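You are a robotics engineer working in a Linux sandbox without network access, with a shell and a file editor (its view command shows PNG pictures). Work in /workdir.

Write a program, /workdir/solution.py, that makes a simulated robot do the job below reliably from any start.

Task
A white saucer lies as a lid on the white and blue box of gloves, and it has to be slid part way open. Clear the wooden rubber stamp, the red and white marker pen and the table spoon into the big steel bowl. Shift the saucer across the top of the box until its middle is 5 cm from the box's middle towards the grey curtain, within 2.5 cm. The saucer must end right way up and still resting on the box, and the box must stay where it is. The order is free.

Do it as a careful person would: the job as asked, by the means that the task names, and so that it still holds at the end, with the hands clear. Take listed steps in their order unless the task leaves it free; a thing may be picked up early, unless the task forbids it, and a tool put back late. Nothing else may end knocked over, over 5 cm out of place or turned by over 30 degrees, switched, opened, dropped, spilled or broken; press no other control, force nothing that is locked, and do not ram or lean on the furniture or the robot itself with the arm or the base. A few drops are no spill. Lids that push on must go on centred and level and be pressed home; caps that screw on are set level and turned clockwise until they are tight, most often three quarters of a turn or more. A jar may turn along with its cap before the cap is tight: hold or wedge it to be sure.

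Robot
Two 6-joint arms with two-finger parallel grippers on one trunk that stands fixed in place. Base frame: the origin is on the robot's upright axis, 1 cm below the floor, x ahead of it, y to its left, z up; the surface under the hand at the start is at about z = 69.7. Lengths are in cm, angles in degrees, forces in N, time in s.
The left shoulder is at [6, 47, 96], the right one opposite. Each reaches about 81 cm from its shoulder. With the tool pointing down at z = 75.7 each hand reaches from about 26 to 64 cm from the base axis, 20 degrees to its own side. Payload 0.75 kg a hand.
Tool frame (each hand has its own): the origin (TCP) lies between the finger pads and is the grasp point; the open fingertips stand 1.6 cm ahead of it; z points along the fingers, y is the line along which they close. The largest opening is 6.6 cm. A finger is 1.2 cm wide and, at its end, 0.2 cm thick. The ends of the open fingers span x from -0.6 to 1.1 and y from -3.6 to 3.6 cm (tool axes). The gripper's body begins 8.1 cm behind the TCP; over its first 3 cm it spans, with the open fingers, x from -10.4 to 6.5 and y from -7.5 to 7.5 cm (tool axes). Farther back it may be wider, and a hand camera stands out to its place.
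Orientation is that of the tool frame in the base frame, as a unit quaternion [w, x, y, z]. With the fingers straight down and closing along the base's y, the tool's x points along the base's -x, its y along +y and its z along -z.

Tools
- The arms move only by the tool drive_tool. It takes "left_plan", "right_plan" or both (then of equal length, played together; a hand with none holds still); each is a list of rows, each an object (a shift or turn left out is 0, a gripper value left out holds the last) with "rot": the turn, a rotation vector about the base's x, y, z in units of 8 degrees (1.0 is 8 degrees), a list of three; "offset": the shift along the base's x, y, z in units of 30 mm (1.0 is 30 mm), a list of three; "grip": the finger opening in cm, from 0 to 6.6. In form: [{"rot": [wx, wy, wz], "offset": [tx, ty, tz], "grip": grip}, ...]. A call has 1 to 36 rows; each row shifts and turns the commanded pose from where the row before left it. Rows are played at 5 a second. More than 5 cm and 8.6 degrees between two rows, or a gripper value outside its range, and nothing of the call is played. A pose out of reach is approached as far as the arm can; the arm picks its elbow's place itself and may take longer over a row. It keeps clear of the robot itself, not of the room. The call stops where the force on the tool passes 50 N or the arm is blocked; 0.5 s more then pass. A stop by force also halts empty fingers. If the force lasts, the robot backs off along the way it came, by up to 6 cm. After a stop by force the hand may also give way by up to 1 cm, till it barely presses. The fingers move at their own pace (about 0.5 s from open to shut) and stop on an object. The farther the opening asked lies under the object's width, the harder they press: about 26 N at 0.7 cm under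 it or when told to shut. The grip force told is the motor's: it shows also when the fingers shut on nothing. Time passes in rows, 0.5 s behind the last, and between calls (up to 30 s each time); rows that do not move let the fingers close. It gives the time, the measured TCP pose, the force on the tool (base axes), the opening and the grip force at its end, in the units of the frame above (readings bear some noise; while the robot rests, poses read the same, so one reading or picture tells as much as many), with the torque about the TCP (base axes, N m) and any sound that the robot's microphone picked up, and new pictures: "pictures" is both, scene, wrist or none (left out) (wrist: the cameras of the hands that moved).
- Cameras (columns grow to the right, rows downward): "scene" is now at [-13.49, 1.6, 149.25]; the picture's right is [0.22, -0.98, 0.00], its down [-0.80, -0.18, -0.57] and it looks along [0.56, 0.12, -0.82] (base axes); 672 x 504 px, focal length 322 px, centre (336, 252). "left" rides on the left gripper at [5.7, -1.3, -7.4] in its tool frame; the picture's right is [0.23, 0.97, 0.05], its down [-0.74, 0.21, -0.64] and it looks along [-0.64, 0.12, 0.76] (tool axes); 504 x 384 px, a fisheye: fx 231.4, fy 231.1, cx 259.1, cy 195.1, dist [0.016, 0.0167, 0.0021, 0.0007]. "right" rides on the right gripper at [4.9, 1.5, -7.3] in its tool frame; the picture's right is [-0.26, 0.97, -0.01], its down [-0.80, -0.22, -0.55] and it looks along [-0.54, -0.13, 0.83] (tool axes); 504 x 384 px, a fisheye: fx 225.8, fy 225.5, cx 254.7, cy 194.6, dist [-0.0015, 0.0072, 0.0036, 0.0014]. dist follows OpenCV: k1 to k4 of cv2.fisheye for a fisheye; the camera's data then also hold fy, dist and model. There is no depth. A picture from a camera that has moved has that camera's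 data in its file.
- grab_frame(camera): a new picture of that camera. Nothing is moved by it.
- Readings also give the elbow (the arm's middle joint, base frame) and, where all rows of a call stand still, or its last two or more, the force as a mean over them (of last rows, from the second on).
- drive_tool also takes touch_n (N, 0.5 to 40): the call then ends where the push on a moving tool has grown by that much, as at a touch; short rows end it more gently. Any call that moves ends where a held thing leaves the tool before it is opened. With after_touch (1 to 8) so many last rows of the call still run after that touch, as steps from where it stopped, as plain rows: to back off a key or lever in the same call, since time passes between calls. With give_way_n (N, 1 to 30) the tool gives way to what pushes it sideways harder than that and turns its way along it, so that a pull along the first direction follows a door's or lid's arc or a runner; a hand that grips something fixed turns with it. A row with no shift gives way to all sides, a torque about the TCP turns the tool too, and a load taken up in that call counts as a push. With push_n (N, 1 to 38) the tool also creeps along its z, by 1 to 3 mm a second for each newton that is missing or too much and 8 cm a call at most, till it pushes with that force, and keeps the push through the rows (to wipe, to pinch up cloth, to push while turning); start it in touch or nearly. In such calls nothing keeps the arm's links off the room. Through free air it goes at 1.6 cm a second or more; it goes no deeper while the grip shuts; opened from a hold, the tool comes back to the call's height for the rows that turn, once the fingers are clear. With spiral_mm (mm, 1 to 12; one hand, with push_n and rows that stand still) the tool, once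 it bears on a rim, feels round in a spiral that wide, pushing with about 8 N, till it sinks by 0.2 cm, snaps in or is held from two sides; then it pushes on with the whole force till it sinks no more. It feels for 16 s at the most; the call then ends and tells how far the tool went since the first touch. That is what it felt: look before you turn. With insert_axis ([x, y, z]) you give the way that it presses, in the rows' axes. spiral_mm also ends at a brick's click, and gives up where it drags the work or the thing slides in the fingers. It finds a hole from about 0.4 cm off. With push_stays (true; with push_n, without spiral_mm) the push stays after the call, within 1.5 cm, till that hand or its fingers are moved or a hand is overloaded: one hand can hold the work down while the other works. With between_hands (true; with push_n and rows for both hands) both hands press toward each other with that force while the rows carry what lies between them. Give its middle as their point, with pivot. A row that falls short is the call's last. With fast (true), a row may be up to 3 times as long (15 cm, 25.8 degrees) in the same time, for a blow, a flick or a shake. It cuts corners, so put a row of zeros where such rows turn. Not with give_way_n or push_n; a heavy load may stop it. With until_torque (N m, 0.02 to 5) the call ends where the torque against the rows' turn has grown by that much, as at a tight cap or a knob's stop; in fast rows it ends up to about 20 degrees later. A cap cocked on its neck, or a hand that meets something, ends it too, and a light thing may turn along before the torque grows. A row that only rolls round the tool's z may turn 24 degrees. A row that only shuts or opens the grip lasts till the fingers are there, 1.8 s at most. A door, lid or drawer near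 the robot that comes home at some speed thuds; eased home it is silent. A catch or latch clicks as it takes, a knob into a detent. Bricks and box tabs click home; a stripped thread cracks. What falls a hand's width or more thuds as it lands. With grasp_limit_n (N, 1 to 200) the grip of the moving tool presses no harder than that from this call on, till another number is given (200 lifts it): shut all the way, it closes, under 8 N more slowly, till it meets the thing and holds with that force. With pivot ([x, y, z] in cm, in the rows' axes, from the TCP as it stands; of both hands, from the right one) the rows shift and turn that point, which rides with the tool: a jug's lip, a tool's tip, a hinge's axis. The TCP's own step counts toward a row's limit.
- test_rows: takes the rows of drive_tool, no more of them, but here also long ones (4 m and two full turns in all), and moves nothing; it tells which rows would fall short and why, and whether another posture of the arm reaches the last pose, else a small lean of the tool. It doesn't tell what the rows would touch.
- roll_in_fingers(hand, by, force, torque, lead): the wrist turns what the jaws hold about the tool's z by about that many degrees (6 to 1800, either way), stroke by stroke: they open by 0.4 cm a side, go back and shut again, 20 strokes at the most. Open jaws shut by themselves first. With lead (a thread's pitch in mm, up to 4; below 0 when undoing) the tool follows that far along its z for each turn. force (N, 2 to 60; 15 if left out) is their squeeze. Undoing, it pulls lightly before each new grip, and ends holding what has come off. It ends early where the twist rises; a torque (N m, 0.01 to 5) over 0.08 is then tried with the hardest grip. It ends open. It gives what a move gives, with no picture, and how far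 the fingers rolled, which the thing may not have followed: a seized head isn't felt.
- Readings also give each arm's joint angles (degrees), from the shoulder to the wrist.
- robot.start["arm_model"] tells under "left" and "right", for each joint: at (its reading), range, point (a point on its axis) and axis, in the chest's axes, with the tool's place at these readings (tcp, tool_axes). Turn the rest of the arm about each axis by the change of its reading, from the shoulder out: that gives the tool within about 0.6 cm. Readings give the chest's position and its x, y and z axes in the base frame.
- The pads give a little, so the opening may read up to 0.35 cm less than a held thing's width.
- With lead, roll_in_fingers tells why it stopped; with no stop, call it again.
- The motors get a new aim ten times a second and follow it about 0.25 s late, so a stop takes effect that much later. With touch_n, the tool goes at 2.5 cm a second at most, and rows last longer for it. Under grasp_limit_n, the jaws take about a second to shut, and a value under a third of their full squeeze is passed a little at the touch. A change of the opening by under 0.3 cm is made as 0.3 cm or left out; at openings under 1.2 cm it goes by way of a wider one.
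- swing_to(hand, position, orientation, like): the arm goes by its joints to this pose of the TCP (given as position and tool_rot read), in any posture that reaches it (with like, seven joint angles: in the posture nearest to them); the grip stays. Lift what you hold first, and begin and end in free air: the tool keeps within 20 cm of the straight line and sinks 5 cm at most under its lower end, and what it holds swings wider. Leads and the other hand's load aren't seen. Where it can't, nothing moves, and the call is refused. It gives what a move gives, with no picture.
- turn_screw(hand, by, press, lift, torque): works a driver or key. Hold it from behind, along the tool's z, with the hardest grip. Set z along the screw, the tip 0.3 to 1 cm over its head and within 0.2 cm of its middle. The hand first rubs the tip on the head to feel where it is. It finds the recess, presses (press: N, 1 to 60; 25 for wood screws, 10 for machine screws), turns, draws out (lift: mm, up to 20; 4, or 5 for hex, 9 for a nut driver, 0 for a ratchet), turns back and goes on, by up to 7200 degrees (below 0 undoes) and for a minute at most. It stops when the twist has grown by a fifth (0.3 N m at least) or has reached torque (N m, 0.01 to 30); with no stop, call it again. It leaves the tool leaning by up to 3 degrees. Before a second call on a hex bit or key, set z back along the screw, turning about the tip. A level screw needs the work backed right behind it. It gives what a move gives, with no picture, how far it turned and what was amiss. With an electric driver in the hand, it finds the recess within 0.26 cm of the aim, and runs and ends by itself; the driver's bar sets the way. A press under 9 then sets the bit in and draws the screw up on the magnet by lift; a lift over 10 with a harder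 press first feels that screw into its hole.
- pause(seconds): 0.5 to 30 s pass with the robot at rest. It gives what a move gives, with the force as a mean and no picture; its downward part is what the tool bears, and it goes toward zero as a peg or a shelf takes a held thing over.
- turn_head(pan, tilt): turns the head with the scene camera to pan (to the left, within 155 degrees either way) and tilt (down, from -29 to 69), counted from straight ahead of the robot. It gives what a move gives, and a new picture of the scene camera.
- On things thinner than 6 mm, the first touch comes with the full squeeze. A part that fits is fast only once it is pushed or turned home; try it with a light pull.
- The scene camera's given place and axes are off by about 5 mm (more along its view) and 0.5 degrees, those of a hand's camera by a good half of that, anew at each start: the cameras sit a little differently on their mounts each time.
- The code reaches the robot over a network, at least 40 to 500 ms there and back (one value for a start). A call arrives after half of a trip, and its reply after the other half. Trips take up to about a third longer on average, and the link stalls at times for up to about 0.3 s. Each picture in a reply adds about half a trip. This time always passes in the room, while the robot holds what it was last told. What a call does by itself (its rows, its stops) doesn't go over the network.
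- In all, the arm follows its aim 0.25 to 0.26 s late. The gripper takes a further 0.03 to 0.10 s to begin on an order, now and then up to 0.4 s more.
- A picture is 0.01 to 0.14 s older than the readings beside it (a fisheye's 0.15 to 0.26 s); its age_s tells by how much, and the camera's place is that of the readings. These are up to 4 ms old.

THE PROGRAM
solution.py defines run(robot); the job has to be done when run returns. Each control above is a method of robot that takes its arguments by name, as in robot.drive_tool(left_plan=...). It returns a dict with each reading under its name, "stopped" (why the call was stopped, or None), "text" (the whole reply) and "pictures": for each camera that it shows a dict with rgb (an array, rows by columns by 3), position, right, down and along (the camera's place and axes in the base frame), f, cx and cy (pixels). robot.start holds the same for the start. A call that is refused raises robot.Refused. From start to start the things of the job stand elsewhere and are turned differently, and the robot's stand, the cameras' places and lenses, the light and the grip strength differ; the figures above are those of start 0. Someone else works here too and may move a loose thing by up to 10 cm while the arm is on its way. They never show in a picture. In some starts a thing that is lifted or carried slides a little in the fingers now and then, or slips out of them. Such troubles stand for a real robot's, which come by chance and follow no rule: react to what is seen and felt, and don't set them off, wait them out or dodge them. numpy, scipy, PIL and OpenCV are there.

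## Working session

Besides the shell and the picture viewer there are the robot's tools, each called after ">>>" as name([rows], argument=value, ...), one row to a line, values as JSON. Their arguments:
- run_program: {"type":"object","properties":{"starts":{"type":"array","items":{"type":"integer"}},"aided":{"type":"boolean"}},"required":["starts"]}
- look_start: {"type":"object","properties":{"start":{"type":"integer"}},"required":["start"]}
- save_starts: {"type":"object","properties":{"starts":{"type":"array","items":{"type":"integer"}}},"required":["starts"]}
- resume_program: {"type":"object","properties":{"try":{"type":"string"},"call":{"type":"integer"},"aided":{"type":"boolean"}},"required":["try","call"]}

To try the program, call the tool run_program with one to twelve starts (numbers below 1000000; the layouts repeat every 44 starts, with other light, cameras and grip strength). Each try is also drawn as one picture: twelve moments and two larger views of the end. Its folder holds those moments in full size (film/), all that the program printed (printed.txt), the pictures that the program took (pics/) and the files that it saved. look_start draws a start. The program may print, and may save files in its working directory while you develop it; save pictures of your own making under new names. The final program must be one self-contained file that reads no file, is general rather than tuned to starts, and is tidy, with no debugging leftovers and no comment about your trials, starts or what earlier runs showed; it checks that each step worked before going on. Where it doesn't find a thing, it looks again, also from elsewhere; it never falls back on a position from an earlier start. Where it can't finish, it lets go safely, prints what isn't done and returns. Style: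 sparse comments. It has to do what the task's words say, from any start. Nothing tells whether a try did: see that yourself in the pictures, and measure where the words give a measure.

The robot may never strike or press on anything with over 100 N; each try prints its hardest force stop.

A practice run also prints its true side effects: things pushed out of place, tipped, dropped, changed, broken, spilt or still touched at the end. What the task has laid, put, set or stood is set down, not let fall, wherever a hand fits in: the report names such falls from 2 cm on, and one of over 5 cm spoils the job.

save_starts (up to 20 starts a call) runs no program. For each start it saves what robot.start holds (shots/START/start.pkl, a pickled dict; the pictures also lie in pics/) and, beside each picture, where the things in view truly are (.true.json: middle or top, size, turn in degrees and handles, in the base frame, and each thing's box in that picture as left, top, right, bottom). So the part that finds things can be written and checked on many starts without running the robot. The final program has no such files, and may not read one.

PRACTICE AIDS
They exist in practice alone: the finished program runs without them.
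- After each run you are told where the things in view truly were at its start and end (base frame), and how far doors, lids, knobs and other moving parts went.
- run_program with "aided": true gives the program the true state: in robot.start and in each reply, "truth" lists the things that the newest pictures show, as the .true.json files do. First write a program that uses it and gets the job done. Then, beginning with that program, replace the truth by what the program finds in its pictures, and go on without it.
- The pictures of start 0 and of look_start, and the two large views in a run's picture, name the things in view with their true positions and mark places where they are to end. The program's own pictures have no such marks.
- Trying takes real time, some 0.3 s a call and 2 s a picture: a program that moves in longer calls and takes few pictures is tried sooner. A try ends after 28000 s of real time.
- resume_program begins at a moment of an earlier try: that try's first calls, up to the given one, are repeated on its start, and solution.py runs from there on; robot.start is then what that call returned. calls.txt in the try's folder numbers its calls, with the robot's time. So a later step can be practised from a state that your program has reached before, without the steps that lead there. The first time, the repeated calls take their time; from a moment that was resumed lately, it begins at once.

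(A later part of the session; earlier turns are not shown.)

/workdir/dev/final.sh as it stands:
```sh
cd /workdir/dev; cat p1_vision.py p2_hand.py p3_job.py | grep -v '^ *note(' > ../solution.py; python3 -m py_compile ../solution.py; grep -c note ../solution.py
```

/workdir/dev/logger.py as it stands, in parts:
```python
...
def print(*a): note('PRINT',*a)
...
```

View /workdir/runs/048_start349/film.png

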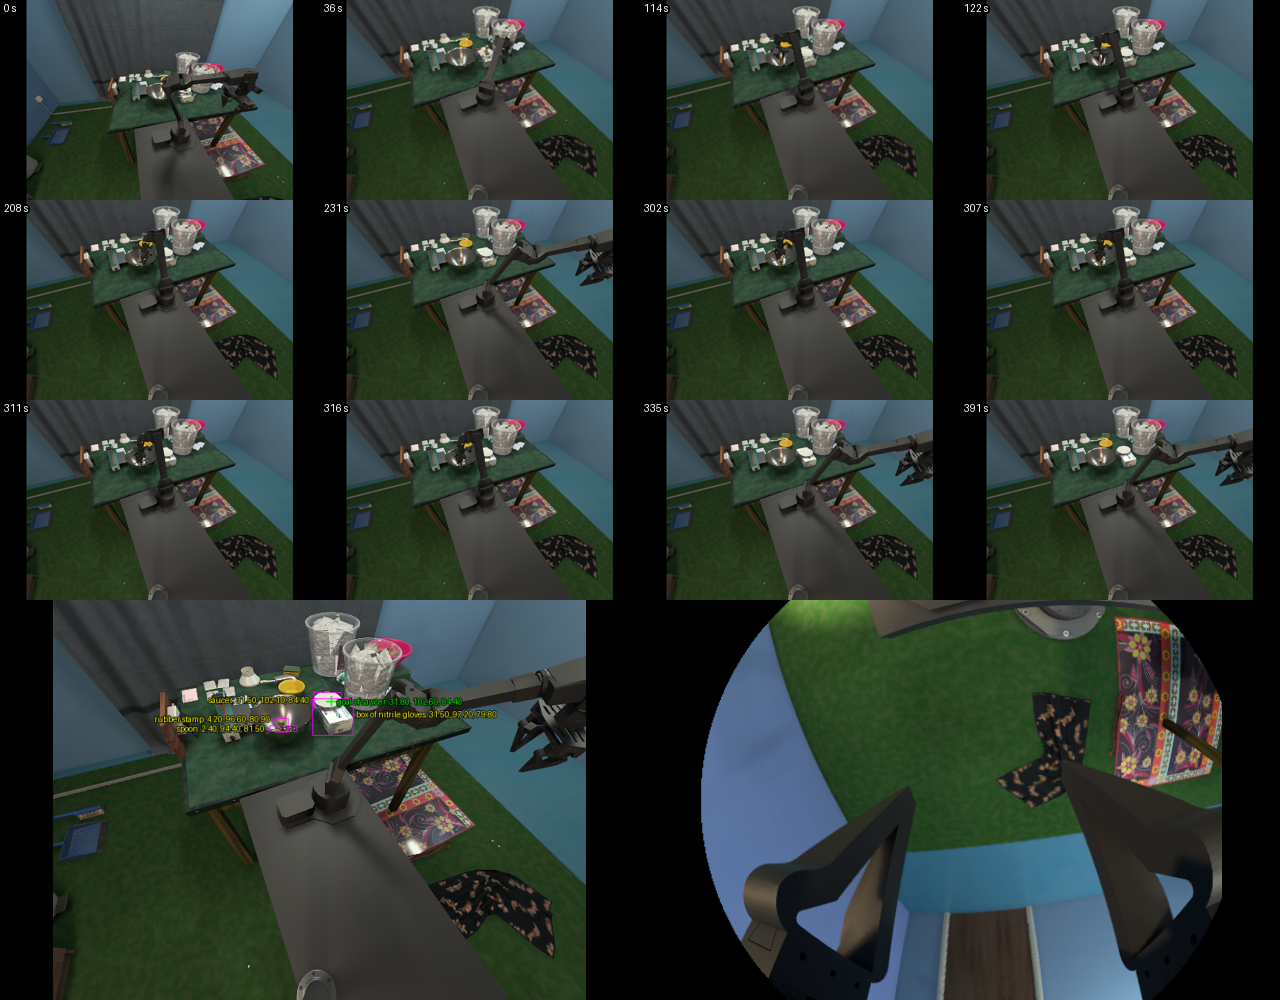

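```bash
cd /workdir && sh dev/final.sh; awk 'length>120' solution.py | wc -l; cp solution.py dev/solution_049.py; diff solution.py dev/solution_043.py; ls runs | sed 's/.*start//' | sort -n | uniq | awk '$1>=478' | tr '\n' ' '
```

```text
0
0
1335d1334
<             rim_gap = BOWL_R[-1] * self.scale - (norm(points[..., :2] - bowl.xy) + hand.load[:, 3]).max(-1)
1342c1341,1342
<                     + 4 * lack(rim_gap, 2) + 3 * lack(-norm(c[:, :2]), -8 * self.scale)
---
>                     + 3 * lack(-norm(points[..., :2] - bowl.xy).max(-1), -BOWL_R[3] * self.scale)
>                     + 3 * lack(-norm(c[:, :2]), -8 * self.scale)
1379,1381c1379
<         depth = rim - placed(goal, hand.load[:, :3])[:, 2].min()
<         for height in (max(depth, creep) + 2.5, max(5, creep + 1.5)):
<             hand.settle(np.r_[goal[:2] + shift, goal[2] + height, goal[3:]], 0.7)
---
>         hand.settle(np.r_[goal[:2] + shift, goal[2] + max(5, creep + 1.5), goal[3:]], 0.7)
```

>>> run_program(starts=[520,521,522,523,524,525,526,527,528,529,530,531])

```text
start 520: the program ran to its end; ended at 383 s after 194 calls; force stops 0; side effects: none; picture: runs/049_start520/film.png
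truly, at the start (base frame, cm): rubber stamp middle [35.0, -11.8, 84.0], turned 0.0 degrees; mixing bowl top [27.7, 16.2, 73.9], turned -79.0 degrees; marker pen middle [43.5, -11.0, 80.4], turned 90.0 degrees; spoon middle [26.5, -11.0, 80.3], turned -84.0 degrees; saucer middle [35.0, -11.0, 80.4], turned 0.0 degrees; box of nitrile gloves middle [35.0, -11.0, 76.2], turned 0.0 degrees; mixed cracker bag middle [42.4, -34.3, 89.4], turned -76.0 degrees; mixed cracker bag middle [43.6, -35.6, 82.9], turned -83.0 degrees; mixed cracker bag middle [47.0, -40.4, 88.2], turned -40.0 degrees; sealer timer dial middle [43.3, 38.1, 75.2], turned to -85.7 degrees (shut -120.0, open 120.0); mixed cracker bag middle [45.3, -30.7, 86.9], turned -78.0 degrees; mixed cracker bag middle [43.5, -28.3, 86.0], turned -123.0 degrees; mixed cracker bag middle [48.3, -36.7, 92.6], turned 154.0 degrees; mixed cracker bag middle [48.2, -33.5, 91.7], turned -91.0 degrees; mixed cracker bag middle [48.5, -40.8, 83.1], turned -24.0 degrees; mixed cracker bag middle [44.3, -27.6, 91.7], turned -110.0 degrees
truly, at the end (base frame, cm): rubber stamp middle [32.0, 16.7, 77.3], turned 96.0 degrees; mixing bowl top [28.2, 16.4, 73.7], turned -81.0 degrees; marker pen middle [28.4, 17.2, 75.7], turned 68.0 degrees; spoon middle [28.3, 18.2, 78.4], turned -89.0 degrees; saucer middle [39.8, -11.1, 80.4], turned -2.0 degrees; box of nitrile gloves middle [35.0, -11.0, 76.2], turned 0.0 degrees; mixed cracker bag middle [42.4, -34.3, 89.4], turned -76.0 degrees; mixed cracker bag middle [48.3, -36.7, 92.6], turned 154.0 degrees; mixed cracker bag middle [48.2, -33.5, 91.7], turned -91.0 degrees; mixed cracker bag middle [44.3, -27.6, 91.7], turned -110.0 degrees; mixed cracker bag middle [47.0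, -40.4, 88.2], turned -40.0 degrees; mixed cracker bag middle [49.1, -32.9, 89.8], turned 152.0 degrees; mixed cracker bag middle [48.5, -27.7, 92.3], turned -171.0 degrees; mixed cracker bag middle [45.3, -30.7, 86.9], turned -78.0 degrees; mixed cracker bag middle [53.5, -41.5, 90.9], turned 61.0 degrees; mixed cracker bag middle [53.2, -35.5, 91.5], turned 4.0 degrees
truly, parts that move: sealer timer dial turns from -120 (shut) to 120 (open) degrees: -85.7 at the start, -85.7 to -85.7 on the way, -85.7 at the end; sealer arm turns from -22 (shut) to 0 (open) degrees: -22 at the start, -22 to -22 on the way, -22 at the end
Done.

start 521: the program ran to its end; ended at 515 s after 242 calls; force stops 0; side effects: none; picture: runs/049_start521/film.png
truly, at the start (base frame, cm): rubber stamp middle [41.2, -9.0, 89.9], turned -5.0 degrees; mixing bowl top [56.5, 15.8, 78.3], turned -24.0 degrees; marker pen middle [50.4, -8.9, 86.0], turned 85.0 degrees; spoon middle [32.2, -7.3, 85.9], turned -95.0 degrees; saucer middle [41.3, -8.1, 86.0], turned -5.0 degrees; box of nitrile gloves middle [41.3, -8.1, 81.4], turned -5.0 degrees; mixed cracker bag middle [58.0, -31.3, 98.1], turned -115.0 degrees; mixed cracker bag middle [55.4, -38.3, 95.7], turned -81.0 degrees; mixed cracker bag middle [57.1, -32.0, 92.0], turned -128.0 degrees; mixed cracker bag middle [62.5, -31.8, 98.7], turned -177.0 degrees; mixed cracker bag middle [58.8, -34.7, 92.9], turned -83.0 degrees; mixed cracker bag middle [61.8, -38.0, 98.3], turned -99.0 degrees; mixed cracker bag middle [65.7, -27.2, 95.7], turned -171.0 degrees; steel mixing bowl middle [56.5, 15.8, 84.6], turned -24.0 degrees; mixed cracker bag middle [61.5, -41.5, 99.1], turned 148.0 degrees; mixed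 cracker bag middle [56.5, -39.8, 88.7], turned -88.0 degrees
truly, at the end (base frame, cm): rubber stamp middle [58.5, 16.2, 82.5], turned 51.0 degrees; mixing bowl top [56.4, 16.0, 78.3], turned -26.0 degrees; marker pen middle [53.8, 18.1, 81.1], turned 27.0 degrees; spoon middle [55.6, 15.9, 83.0], turned 50.0 degrees; saucer middle [46.2, -8.7, 86.0], turned -5.0 degrees; box of nitrile gloves middle [41.3, -8.1, 81.4], turned -5.0 degrees; mixed cracker bag middle [55.4, -38.3, 95.7], turned -81.0 degrees; mixed cracker bag middle [58.0, -31.3, 98.1], turned -115.0 degrees; mixed cracker bag middle [61.5, -41.5, 99.1], turned 148.0 degrees; mixed cracker bag middle [61.8, -38.0, 98.3], turned -99.0 degrees; mixed cracker bag middle [58.8, -34.7, 92.9], turned -83.0 degrees; mixed cracker bag middle [59.7, -45.2, 94.3], turned -45.0 degrees; mixed cracker bag middle [57.1, -32.0, 92.0], turned -128.0 degrees; mixed cracker bag middle [56.5, -39.8, 88.7], turned -88.0 degrees; mixed cracker bag middle [62.5, -31.8, 98.7], turned -177.0 degrees; mixed cracker bag middle [66.6, -46.9, 97.2], turned 55.0 degrees
truly, parts that move: sealer timer dial turns from -120 (shut) to 120 (open) degrees: -85.7 at the start, -85.7 to -85.7 on the way, -85.7 at the end; sealer arm turns from -22 (shut) to 0 (open) degrees: -22 at the start, -22 to -22 on the way, -22 at the end
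spoon: the fingers missed it
Done.

start 522: the program ran to its end; ended at 605 s after 286 calls; force stops 0; side effects: none; picture: runs/049_start522/film.png
truly, at the start (base frame, cm): rubber stamp middle [41.6, -16.2, 75.5], turned -2.0 degrees; mixing bowl top [42.7, 9.5, 65.6], turned 3.0 degrees; marker pen middle [49.5, -15.8, 72.2], turned 88.0 degrees; spoon middle [33.8, -14.4, 72.0], turned -99.0 degrees; saucer middle [41.7, -15.5, 72.2], turned -2.0 degrees; box of nitrile gloves middle [41.7, -15.5, 68.3], turned -2.0 degrees; mixed cracker bag middle [45.1, -31.7, 82.6], turned -112.0 degrees; mixed cracker bag middle [49.0, -31.9, 83.1], turned -174.0 degrees; steel mixing bowl middle [42.7, 9.5, 71.0], turned 3.0 degrees; mixed cracker bag middle [48.4, -37.2, 82.6], turned -93.0 degrees; mixed cracker bag middle [48.4, -40.2, 83.5], turned 152.0 degrees; mixed cracker bag middle [51.6, -27.8, 80.6], turned -170.0 degrees; mixed cracker bag middle [55.2, -34.8, 85.4], turned 4.0 degrees; mixed cracker bag middle [43.1, -37.7, 80.5], turned -79.0 degrees; mixed cracker bag middle [44.3, -32.2, 77.3], turned -125.0 degrees; mixed cracker bag middle [45.9, -34.5, 78.1], turned -80.0 degrees
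truly, at the end (base frame, cm): rubber stamp middle [44.6, 10.4, 69.2], turned -112.0 degrees; mixing bowl top [42.4, 9.8, 65.6], turned 4.0 degrees; marker pen middle [42.5, 10.6, 67.4], turned 67.0 degrees; spoon middle [40.9, 9.5, 69.9], turned -16.0 degrees; saucer middle [46.2, -14.8, 72.2], turned 4.0 degrees; box of nitrile gloves middle [41.8, -15.3, 68.3], turned -2.0 degrees; mixed cracker bag middle [48.4, -40.2, 83.5], turned 152.0 degrees; mixed cracker bag middle [43.1, -37.7, 80.5], turned -79.0 degrees; mixed cracker bag middle [48.4, -37.2, 82.6], turned -93.0 degrees; mixed cracker bag middle [45.1, -31.7, 82.6], turned -112.0 degrees; mixed cracker bag middle [49.0, -31.9, 83.1], turned -174.0 degrees; mixed cracker bag middle [47.0, -43.5, 79.4], turned -43.0 degrees; mixed cracker bag middle [49.3, -36.7, 80.8], turned 150.0 degrees; mixed cracker bag middle [55.2, -34.8, 85.4], turned 4.0 degrees; mixed cracker bag middle [53.0, -39.3, 82.4], turned 1.0 degrees; mixed cracker bag middle [53.0, -44.8, 81.9], turned 58.0 degrees
truly, parts that move: sealer timer dial turns from -120 (shut) to 120 (open) degrees: -85.7 at the start, -85.7 to -85.7 on the way, -85.7 at the end; sealer arm turns from -22 (shut) to 0 (open) degrees: -22 at the start, -22 to -22 on the way, -22 at the end
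marker: it is not in the fingers
marker: it is not in the fingers
Done.

start 523: the program ran to its end; ended at 506 s after 265 calls; force stops 0; side effects: none; picture: runs/049_start523/film.png
truly, at the start (base frame, cm): rubber stamp middle [44.5, -11.3, 87.4], turned -6.0 degrees; mixing bowl top [40.7, 13.7, 76.0], turned -13.0 degrees; marker pen middle [53.6, -11.3, 83.5], turned 84.0 degrees; spoon middle [35.8, -9.4, 83.4], turned 84.0 degrees; saucer middle [44.6, -10.4, 83.5], turned -6.0 degrees; box of nitrile gloves middle [44.6, -10.4, 79.1], turned -6.0 degrees; steel mixing bowl middle [40.7, 13.7, 82.2], turned -13.0 degrees; mixed cracker bag middle [49.5, -49.9, 94.5], turned 54.0 degrees; mixed cracker bag middle [42.8, -48.0, 91.7], turned -46.0 degrees; mixed cracker bag middle [44.6, -44.4, 96.5], turned 147.0 degrees; mixed cracker bag middle [44.3, -48.6, 86.4], turned -30.0 degrees; mixed cracker bag middle [38.7, -41.2, 93.1], turned -82.0 degrees; mixed cracker bag middle [49.9, -43.7, 95.3], turned -3.0 degrees; empty zip bag middle [48.5, -68.1, 75.7], its own corners [[48.4, -74.1, 75.7], [53.9, -70.7, 75.7], [48.8, -62.4, 75.8], [43.3, -65.9, 75.6]], 100% lying open; empty zip bag middle [48.0, -66.4, 75.8], its own corners [[49.1, -72.3, 75.8], [53.8, -67.8, 75.8], [47.1, -60.8, 75.8], [42.4, -65.3, 75.7]], 100% lying open; mixed cracker bag middle [45.1, -40.9, 95.6], turned -102.0 degrees
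truly, at the end (base frame, cm): rubber stamp middle [42.1, 13.3, 80.2], turned 19.0 degrees; mixing bowl top [40.6, 13.6, 76.0], turned -14.0 degrees; marker pen middle [38.7, 15.4, 78.4], turned 14.0 degrees; spoon middle [40.5, 13.0, 80.6], turned 105.0 degrees; saucer middle [49.6, -11.5, 83.5], turned -12.0 degrees; box of nitrile gloves middle [44.3, -10.4, 79.1], turned -6.0 degrees; mixed cracker bag middle [38.7, -41.2, 93.1], turned -82.0 degrees; mixed cracker bag middle [44.6, -44.4, 96.5], turned 147.0 degrees; mixed cracker bag middle [41.3, -34.3, 95.5], turned -115.0 degrees; mixed cracker bag middle [45.1, -40.9, 95.6], turned -102.0 degrees; mixed cracker bag middle [45.9, -34.9, 96.1], turned -177.0 degrees; mixed cracker bag middle [45.8, -40.5, 93.4], turned 146.0 degrees; mixed cracker bag middle [42.1, -37.7, 90.4], turned -84.0 degrees; mixed cracker bag middle [42.8, -48.0, 91.7], turned -46.0 degrees; mixed cracker bag middle [40.5, -35.0, 89.4], turned -129.0 degrees; mixed cracker bag middle [49.9, -43.7, 95.3], turned -3.0 degrees
truly, parts that move: sealer timer dial turns from -120 (shut) to 120 (open) degrees: -85.7 at the start, -85.7 to -85.7 on the way, -85.7 at the end; sealer arm turns from -22 (shut) to 0 (open) degrees: -22 at the start, -22 to -22 on the way, -22 at the end
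Done.

start 524: the program ran to its end; ended at 560 s after 244 calls; force stops 0; side effects: none; picture: runs/049_start524/film.png
truly, at the start (base frame, cm): rubber stamp middle [51.5, -12.8, 76.4], turned 5.0 degrees; mixing bowl top [38.1, 11.8, 66.5], turned 5.0 degrees; marker pen middle [59.3, -11.4, 73.0], turned 95.0 degrees; spoon middle [43.1, -13.8, 73.0], turned -74.0 degrees; saucer middle [51.4, -12.1, 73.0], turned 5.0 degrees; box of nitrile gloves middle [51.4, -12.1, 69.1], turned 5.0 degrees; mixed cracker bag middle [46.7, -29.3, 83.6], turned -104.0 degrees; mixed cracker bag middle [50.6, -29.0, 84.1], turned -166.0 degrees; mixed cracker bag middle [50.8, -34.4, 83.6], turned -88.0 degrees; mixed cracker bag middle [51.2, -37.4, 84.5], turned 159.0 degrees; mixed cracker bag middle [45.5, -35.7, 81.5], turned -71.0 degrees; mixed cracker bag middle [57.3, -31.2, 86.4], turned 10.0 degrees; steel mixing bowl middle [38.1, 11.8, 71.9], turned 5.0 degrees; mixed cracker bag middle [52.7, -24.7, 81.6], turned -162.0 degrees; mixed cracker bag middle [46.0, -30.0, 78.3], turned -118.0 degrees; mixed cracker bag middle [47.8, -32.1, 79.1], turned -73.0 degrees
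truly, at the end (base frame, cm): rubber stamp middle [39.2, 13.8, 70.1], turned -47.0 degrees; mixing bowl top [36.8, 11.7, 66.5], turned 10.0 degrees; marker pen middle [36.7, 12.6, 68.1], turned 121.0 degrees; spoon middle [35.9, 13.5, 70.8], turned -40.0 degrees; saucer middle [56.3, -12.1, 73.1], turned 11.0 degrees; box of nitrile gloves middle [51.4, -12.1, 69.1], turned 5.0 degrees; mixed cracker bag middle [51.2, -37.4, 84.5], turned 159.0 degrees; mixed cracker bag middle [45.5, -35.7, 81.5], turned -71.0 degrees; mixed cracker bag middle [46.7, -29.3, 83.6], turned -104.0 degrees; mixed cracker bag middle [50.8, -34.4, 83.6], turned -87.0 degrees; mixed cracker bag middle [50.6, -29.0, 84.1], turned -166.0 degrees; mixed cracker bag middle [50.2, -40.9, 80.3], turned -35.0 degrees; mixed cracker bag middle [51.5, -33.8, 81.8], turned 157.0 degrees; mixed cracker bag middle [47.8, -32.1, 79.1], turned -73.0 degrees; mixed cracker bag middle [57.3, -31.2, 86.4], turned 10.0 degrees; mixed cracker bag middle [55.6, -35.9, 83.4], turned 8.0 degrees
truly, parts that move: sealer arm turns from -22 (shut) to 0 (open) degrees: -22 at the start, -22 to -22 on the way, -22 at the end
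Done.

start 525: the program ran to its end; ended at 354 s after 209 calls; force stops 0; side effects: none; picture: runs/049_start525/film.png
truly, at the start (base frame, cm): mixing bowl top [4.9, 95.1, 76.7], turned 96.0 degrees; marker pen middle [32.0, 106.3, 84.4], turned 177.0 degrees; spoon middle [30.0, 87.8, 84.2], turned -9.0 degrees; saucer middle [31.6, 97.2, 84.4], turned 87.0 degrees; box of nitrile gloves middle [31.6, 97.2, 79.8], turned 87.0 degrees; steel mixing bowl middle [4.9, 95.1, 83.0], turned 96.0 degrees
truly, at the end (base frame, cm): rubber stamp middle [4.7, 96.9, 80.9], turned 163.0 degrees; spoon middle [3.2, 93.7, 81.7], turned 29.0 degrees; saucer middle [32.0, 102.4, 84.4], turned 83.0 degrees; box of nitrile gloves middle [31.5, 97.3, 79.8], turned 87.0 degrees
truly, parts that move: sealer arm turns from -22 (shut) to 0 (open) degrees: -22 at the start, -22 to -22 on the way, -22 at the end; sealer timer dial turns from -120 (shut) to 120 (open) degrees: -85.7 at the start, -85.7 to -85.7 on the way, -85.7 at the end
Done.

start 526: the program ran to its end; ended at 535 s after 286 calls; force stops 0; side effects: none; picture: runs/049_start526/film.png
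truly, at the start (base frame, cm): rubber stamp middle [48.8, -8.5, 78.7], turned -2.0 degrees; mixing bowl top [46.1, 15.5, 68.6], turned -17.0 degrees; marker pen middle [56.8, -8.1, 75.3], turned 88.0 degrees; spoon middle [40.3, -6.4, 75.1], turned -83.0 degrees; saucer middle [48.8, -7.8, 75.3], turned -2.0 degrees; box of nitrile gloves middle [48.8, -7.8, 71.4], turned -2.0 degrees; steel mixing bowl middle [46.1, 15.5, 74.1], turned -17.0 degrees; mixed cracker bag middle [50.4, -27.0, 85.9], turned -112.0 degrees; mixed cracker bag middle [54.4, -27.3, 86.5], turned -173.0 degrees; mixed cracker bag middle [48.5, -33.3, 83.8], turned -79.0 degrees; mixed cracker bag middle [49.7, -27.7, 80.6], turned -125.0 degrees; mixed cracker bag middle [57.1, -23.2, 83.9], turned -169.0 degrees; mixed cracker bag middle [54.0, -32.7, 86.0], turned -95.0 degrees; mixed cracker bag middle [51.3, -30.0, 81.4], turned -80.0 degrees; mixed cracker bag middle [53.9, -35.8, 86.8], turned 151.0 degrees; mixed cracker bag middle [54.7, -32.3, 84.1], turned 150.0 degrees
truly, at the end (base frame, cm): rubber stamp middle [51.3, 16.8, 72.3], turned -80.0 degrees; mixing bowl top [48.1, 16.2, 68.6], turned -15.0 degrees; marker pen middle [48.4, 17.1, 70.5], turned -80.0 degrees; spoon middle [49.9, 18.0, 72.8], turned -135.0 degrees; saucer middle [53.7, -8.2, 75.3], turned 10.0 degrees; box of nitrile gloves middle [48.8, -7.8, 71.4], turned -2.0 degrees; mixed cracker bag middle [48.5, -33.3, 83.8], turned -79.0 degrees; mixed cracker bag middle [53.9, -35.8, 86.8], turned 151.0 degrees; mixed cracker bag middle [54.0, -32.7, 86.0], turned -95.0 degrees; mixed cracker bag middle [50.4, -27.0, 85.9], turned -112.0 degrees; mixed cracker bag middle [52.5, -39.1, 82.6], turned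 -43.0 degrees; mixed cracker bag middle [54.4, -27.3, 86.5], turned -173.0 degrees; mixed cracker bag middle [51.3, -30.0, 81.4], turned -80.0 degrees; mixed cracker bag middle [58.5, -40.4, 85.2], turned 59.0 degrees; mixed cracker bag middle [58.5, -34.9, 85.8], turned 1.0 degrees; mixed cracker bag middle [49.7, -27.7, 80.6], turned -125.0 degrees
truly, parts that move: sealer arm turns from -22 (shut) to 0 (open) degrees: -22 at the start, -22 to -22 on the way, -22 at the end; sealer timer dial turns from -120 (shut) to 120 (open) degrees: -85.7 at the start, -85.7 to -85.7 on the way, -85.7 at the end
Done.

start 527: the program ran to its end; ended at 628 s after 301 calls; force stops 0; side effects: none; picture: runs/049_start527/film.png
truly, at the start (base frame, cm): rubber stamp middle [52.2, -21.1, 87.8], turned 2.0 degrees; mixing bowl top [51.6, 8.1, 76.4], turned -13.0 degrees; marker pen middle [61.2, -19.8, 83.9], turned 92.0 degrees; spoon middle [42.0, -21.1, 83.8], turned 88.0 degrees; saucer middle [52.2, -20.1, 83.9], turned 2.0 degrees; box of nitrile gloves middle [52.2, -20.1, 79.5], turned 2.0 degrees; mixed cracker bag middle [58.8, -39.5, 95.9], turned -108.0 degrees; mixed cracker bag middle [57.1, -46.6, 93.6], turned -75.0 degrees; mixed cracker bag middle [58.0, -40.2, 89.9], turned -121.0 degrees; mixed cracker bag middle [63.3, -39.4, 96.6], turned -170.0 degrees; mixed cracker bag middle [60.0, -42.7, 90.8], turned -77.0 degrees; mixed cracker bag middle [63.4, -45.5, 96.1], turned -92.0 degrees; steel mixing bowl middle [51.6, 8.1, 82.6], turned -13.0 degrees; mixed cracker bag middle [66.0, -34.6, 93.7], turned -166.0 degrees; mixed cracker bag middle [63.6, -49.1, 96.9], turned 155.0 degrees; mixed cracker bag middle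 [63.7, -35.5, 87.3], turned -140.0 degrees
truly, at the end (base frame, cm): rubber stamp middle [50.4, 8.9, 80.5], turned 14.0 degrees; mixing bowl top [51.0, 7.3, 76.4], turned -13.0 degrees; marker pen middle [50.0, 6.2, 78.5], turned -177.0 degrees; spoon middle [49.0, 6.5, 81.3], turned 99.0 degrees; saucer middle [57.3, -20.2, 83.9], turned -5.0 degrees; box of nitrile gloves middle [52.6, -19.8, 79.5], turned 2.0 degrees; mixed cracker bag middle [57.1, -46.6, 93.6], turned -75.0 degrees; mixed cracker bag middle [58.8, -39.5, 95.9], turned -108.0 degrees; mixed cracker bag middle [58.0, -40.2, 89.9], turned -121.0 degrees; mixed cracker bag middle [63.4, -45.5, 96.1], turned -92.0 degrees; mixed cracker bag middle [60.0, -42.7, 90.8], turned -77.0 degrees; mixed cracker bag middle [63.3, -39.4, 96.6], turned -170.0 degrees; mixed cracker bag middle [63.6, -49.1, 96.9], turned 155.0 degrees; mixed cracker bag middle [58.3, -48.0, 86.6], turned -82.0 degrees; mixed cracker bag middle [62.1, -52.9, 92.2], turned -39.0 degrees; mixed cracker bag middle [66.0, -34.6, 93.7], turned -166.0 degrees
truly, parts that move: sealer timer dial turns from -120 (shut) to 120 (open) degrees: -85.7 at the start, -85.7 to -85.7 on the way, -85.7 at the end; sealer arm turns from -22 (shut) to 0 (open) degrees: -22 at the start, -22 to -22 on the way, -22 at the end
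Done.

start 528: the program ran to its end; ended at 399 s after 207 calls; force stops 0; side effects: none; picture: runs/049_start528/film.png
truly, at the start (base frame, cm): rubber stamp middle [37.7, -10.2, 80.3], turned 1.0 degrees; mixing bowl top [40.8, 14.9, 70.1], turned -9.0 degrees; marker pen middle [45.8, -9.3, 76.8], turned 91.0 degrees; spoon middle [29.5, -10.0, 76.8], turned -83.0 degrees; saucer middle [37.7, -9.3, 76.8], turned 1.0 degrees; box of nitrile gloves middle [37.7, -9.3, 72.8], turned 1.0 degrees; mixed cracker bag middle [46.3, -26.7, 87.7], turned -109.0 degrees; steel mixing bowl middle [40.8, 14.9, 75.6], turned -9.0 degrees; mixed cracker bag middle [50.4, -26.7, 88.2], turned -171.0 degrees; mixed cracker bag middle [44.6, -33.1, 85.5], turned -76.0 degrees; mixed cracker bag middle [45.6, -27.3, 82.2], turned -122.0 degrees; mixed cracker bag middle [50.3, -32.2, 87.8], turned -93.0 degrees; mixed cracker bag middle [52.9, -22.4, 85.6], turned -166.0 degrees; mixed cracker bag middle [47.3, -29.6, 83.0], turned -78.0 degrees; mixed cracker bag middle [50.3, -35.4, 88.6], turned 155.0 degrees; mixed cracker bag middle [56.2, -26.2, 86.0], turned 18.0 degrees
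truly, at the end (base frame, cm): rubber stamp middle [42.9, 16.4, 73.8], turned 44.0 degrees; mixing bowl top [41.7, 15.7, 70.1], turned -9.0 degrees; marker pen middle [41.7, 15.2, 72.5], turned -19.0 degrees; spoon middle [41.4, 13.2, 74.4], turned 93.0 degrees; saucer middle [42.7, -9.5, 76.8], turned -3.0 degrees; box of nitrile gloves middle [38.1, -9.5, 72.8], turned 0.0 degrees; mixed cracker bag middle [50.3, -35.4, 88.6], turned 155.0 degrees; mixed cracker bag middle [44.6, -33.1, 85.5], turned -76.0 degrees; mixed cracker bag middle [50.3, -32.2, 87.8], turned -93.0 degrees; mixed cracker bag middle [46.3, -26.7, 87.7], turned -109.0 degrees; mixed cracker bag middle [49.0, -38.8, 84.3], turned -40.0 degrees; mixed cracker bag middle [50.4, -26.7, 88.2], turned -171.0 degrees; mixed cracker bag middle [55.2, -39.8, 86.8], turned 61.0 degrees; mixed cracker bag middle [47.3, -29.6, 83.0], turned -78.0 degrees; mixed cracker bag middle [55.0, -34.2, 87.5], turned 4.0 degrees; mixed cracker bag middle [45.6, -27.3, 82.2], turned -122.0 degrees
truly, parts that move: sealer timer dial turns from -120 (shut) to 120 (open) degrees: -85.7 at the start, -85.7 to -85.7 on the way, -85.7 at the end; sealer arm turns from -22 (shut) to 0 (open) degrees: -22 at the start, -22 to -22 on the way, -22 at the end
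Done.

start 529: the program ran to its end; ended at 448 s after 213 calls; force stops 0; side effects: none; picture: runs/049_start529/film.png
truly, at the start (base frame, cm): rubber stamp middle [40.8, 1.3, 86.8], turned 0.0 degrees; mixing bowl top [38.5, 23.9, 75.5], turned 0.0 degrees; marker pen middle [49.7, 2.4, 83.0], turned 90.0 degrees; spoon middle [31.9, 2.2, 82.9], turned -90.0 degrees; saucer middle [40.8, 2.3, 83.0], turned 0.0 degrees; box of nitrile gloves middle [40.8, 2.3, 78.6], turned 0.0 degrees; mixed cracker bag middle [43.9, -23.0, 94.9], turned -109.0 degrees; mixed cracker bag middle [48.3, -22.9, 95.5], turned -172.0 degrees; mixed cracker bag middle [43.1, -23.7, 88.9], turned -122.0 degrees; mixed cracker bag middle [42.0, -30.0, 92.5], turned -76.0 degrees; mixed cracker bag middle [51.1, -18.3, 92.6], turned -166.0 degrees; mixed cracker bag middle [45.0, -26.1, 89.8], turned -78.0 degrees; mixed cracker bag middle [48.3, -29.1, 95.0], turned -94.0 degrees; mixed cracker bag middle [48.3, -32.6, 95.9], turned 153.0 degrees; mixed cracker bag middle [48.8, -19.1, 86.3], turned -141.0 degrees; steel mixing bowl middle [38.5, 23.9, 81.7], turned 0.0 degrees
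truly, at the end (base frame, cm): rubber stamp middle [39.4, 23.0, 79.6], turned 24.0 degrees; mixing bowl top [38.5, 23.9, 75.5], turned 0.0 degrees; marker pen middle [36.8, 24.7, 77.7], turned -151.0 degrees; spoon middle [36.4, 23.5, 80.4], turned -67.0 degrees; saucer middle [46.0, 3.2, 83.0], turned 7.0 degrees; box of nitrile gloves middle [41.0, 2.3, 78.6], turned 0.0 degrees; mixed cracker bag middle [42.0, -30.0, 92.5], turned -76.0 degrees; mixed cracker bag middle [48.3, -32.6, 95.9], turned 153.0 degrees; mixed cracker bag middle [48.3, -29.1, 95.0], turned -94.0 degrees; mixed cracker bag middle [46.9, -36.4, 91.2], turned -40.0 degrees; mixed cracker bag middle [43.9, -23.0, 94.9], turned -109.0 degrees; mixed cracker bag middle [53.7, -37.5, 94.0], turned 59.0 degrees; mixed cracker bag middle [45.0, -26.1, 89.8], turned -78.0 degrees; mixed cracker bag middle [53.4, -31.3, 94.7], turned 4.0 degrees; mixed cracker bag middle [43.2, -31.4, 85.7], turned -83.0 degrees; mixed cracker bag middle [48.3, -22.9, 95.5], turned -172.0 degrees
truly, parts that move: sealer arm turns from -22 (shut) to 0 (open) degrees: -22 at the start, -22 to -22 on the way, -22 at the end; sealer timer dial turns from -120 (shut) to 120 (open) degrees: -85.7 at the start, -85.7 to -85.7 on the way, -85.7 at the end
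Done.

start 530: the program ran to its end; ended at 634 s after 311 calls; force stops 0; side effects: none; picture: runs/049_start530/film.png
truly, at the start (base frame, cm): rubber stamp middle [49.9, -13.1, 84.7], turned -3.0 degrees; mixing bowl top [46.4, 13.3, 73.6], turned -13.0 degrees; marker pen middle [58.7, -12.6, 80.9], turned 87.0 degrees; spoon middle [41.2, -11.7, 80.8], turned 87.0 degrees; saucer middle [50.0, -12.2, 80.9], turned -3.0 degrees; box of nitrile gloves middle [50.0, -12.2, 76.6], turned -3.0 degrees; mixed cracker bag middle [50.5, -33.1, 92.6], turned -112.0 degrees; mixed cracker bag middle [54.9, -33.4, 93.2], turned -174.0 degrees; mixed cracker bag middle [48.3, -39.9, 90.3], turned -79.0 degrees; mixed cracker bag middle [49.7, -33.8, 86.7], turned -126.0 degrees; steel mixing bowl middle [46.4, 13.3, 79.6], turned -13.0 degrees; mixed cracker bag middle [54.5, -39.3, 92.8], turned -98.0 degrees; mixed cracker bag middle [51.4, -36.3, 87.6], turned -81.0 degrees; mixed cracker bag middle [57.8, -29.0, 90.4], turned -169.0 degrees; mixed cracker bag middle [54.2, -42.7, 93.6], turned 149.0 degrees; mixed cracker bag middle [55.6, -29.7, 84.2], turned -144.0 degrees
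truly, at the end (base frame, cm): rubber stamp middle [48.0, 13.9, 77.6], turned 44.0 degrees; mixing bowl top [46.4, 13.6, 73.6], turned -16.0 degrees; marker pen middle [44.8, 10.0, 76.7], turned -1.0 degrees; spoon middle [45.2, 15.2, 78.4], turned 30.0 degrees; saucer middle [55.3, -12.5, 80.9], turned 1.0 degrees; box of nitrile gloves middle [50.2, -12.1, 76.6], turned -3.0 degrees; mixed cracker bag middle [48.3, -39.9, 90.3], turned -79.0 degrees; mixed cracker bag middle [50.5, -33.1, 92.6], turned -112.0 degrees; mixed cracker bag middle [54.2, -42.7, 93.6], turned 149.0 degrees; mixed cracker bag middle [54.5, -39.3, 92.8], turned -98.0 degrees; mixed cracker bag middle [54.9, -33.4, 93.2], turned -174.0 degrees; mixed cracker bag middle [51.4, -36.3, 87.6], turned -81.0 degrees; mixed cracker bag middle [52.6, -46.4, 89.0], turned -43.0 degrees; mixed cracker bag middle [49.7, -33.8, 86.7], turned -126.0 degrees; mixed cracker bag middle [49.4, -41.3, 83.6], turned -86.0 degrees; mixed cracker bag middle [59.3, -41.8, 92.4], turned 0.0 degrees
truly, parts that move: sealer arm turns from -22 (shut) to 0 (open) degrees: -22 at the start, -22 to -22 on the way, -22 at the end; sealer timer dial turns from -120 (shut) to 120 (open) degrees: -85.7 at the start, -85.7 to -85.7 on the way, -85.7 at the end
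marker: it is no longer there
Done.

start 531: the program ran to its end; ended at 598 s after 310 calls; force stops 0; side effects: none; picture: runs/049_start531/film.png
truly, at the start (base frame, cm): rubber stamp middle [51.3, -13.7, 80.0], turned -1.0 degrees; mixing bowl top [42.7, 11.9, 69.5], turned -20.0 degrees; marker pen middle [59.6, -13.1, 76.4], turned 89.0 degrees; spoon middle [42.7, -14.0, 76.3], turned -80.0 degrees; saucer middle [51.3, -12.9, 76.4], turned -1.0 degrees; box of nitrile gloves middle [51.3, -12.9, 72.3], turned -1.0 degrees; mixed cracker bag middle [47.6, -30.7, 87.4], turned -111.0 degrees; mixed cracker bag middle [51.8, -31.0, 88.0], turned -173.0 degrees; mixed cracker bag middle [51.4, -36.5, 87.5], turned -96.0 degrees; mixed cracker bag middle [51.4, -39.7, 88.3], turned 151.0 degrees; mixed cracker bag middle [45.6, -37.2, 85.2], turned -78.0 degrees; mixed cracker bag middle [54.4, -26.7, 85.3], turned -168.0 degrees; mixed cracker bag middle [52.1, -36.1, 85.6], turned 151.0 degrees; mixed cracker bag middle [58.5, -34.0, 90.3], turned 3.0 degrees; mixed cracker bag middle [46.8, -31.4, 81.9], turned -124.0 degrees; mixed cracker bag middle [48.5, -33.7, 82.7], turned -80.0 degrees
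truly, at the end (base frame, cm): rubber stamp middle [43.4, 11.2, 73.3], turned -30.0 degrees; mixing bowl top [42.2, 11.9, 69.5], turned -22.0 degrees; marker pen middle [39.4, 11.4, 71.7], turned 131.0 degrees; spoon middle [39.3, 12.1, 74.1], turned 23.0 degrees; saucer middle [55.8, -13.3, 76.4], turned -5.0 degrees; box of nitrile gloves middle [51.4, -12.8, 72.3], turned -1.0 degrees; mixed cracker bag middle [45.6, -37.2, 85.2], turned -78.0 degrees; mixed cracker bag middle [51.4, -39.7, 88.3], turned 151.0 degrees; mixed cracker bag middle [47.6, -30.7, 87.4], turned -111.0 degrees; mixed cracker bag middle [51.4, -36.5, 87.5], turned -96.0 degrees; mixed cracker bag middle [49.9, -43.2, 84.0], turned -41.0 degrees; mixed cracker bag middle [51.8, -31.0, 88.0], turned -173.0 degrees; mixed cracker bag middle [52.1, -36.1, 85.6], turned 151.0 degrees; mixed cracker bag middle [48.5, -33.7, 82.7], turned -80.0 degrees; mixed cracker bag middle [46.8, -31.4, 81.9], turned -124.0 degrees; mixed cracker bag middle [56.1, -38.7, 87.2], turned 2.0 degrees
truly, parts that move: sealer arm turns from -22 (shut) to 0 (open) degrees: -22 at the start, -22 to -22 on the way, -22 at the end; sealer timer dial turns from -120 (shut) to 120 (open) degrees: -85.7 at the start, -85.7 to -85.7 on the way, -85.7 at the end
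Done.
```

```bash
cd /workdir && ls runs/049_start525/pics | grep -v json | grep left | tr '\n' ' '; python3 - <<'E'
import glob
from PIL import Image
fs=sorted(glob.glob('/workdir/runs/049_start525/pics/*left.png'))[-3:]
print(fs)
W=Image.new('RGB',(504*3,384))
for i,f in enumerate(fs): W.paste(Image.open(f),(504*i,0))
W.save('/workdir/dev/v525.png')
E
```

```text
000_left.png 028_left.png 034_left.png 036_left.png 048_left.png 051_left.png 087_left.png 089_left.png 108_left.png 111_left.png 136_left.png 139_left.png 141_left.png 160_left.png 163_left.png 208_left.png ['/workdir/runs/049_start525/pics/160_left.png', '/workdir/runs/049_start525/pics/163_left.png', '/workdir/runs/049_start525/pics/208_left.png']
```

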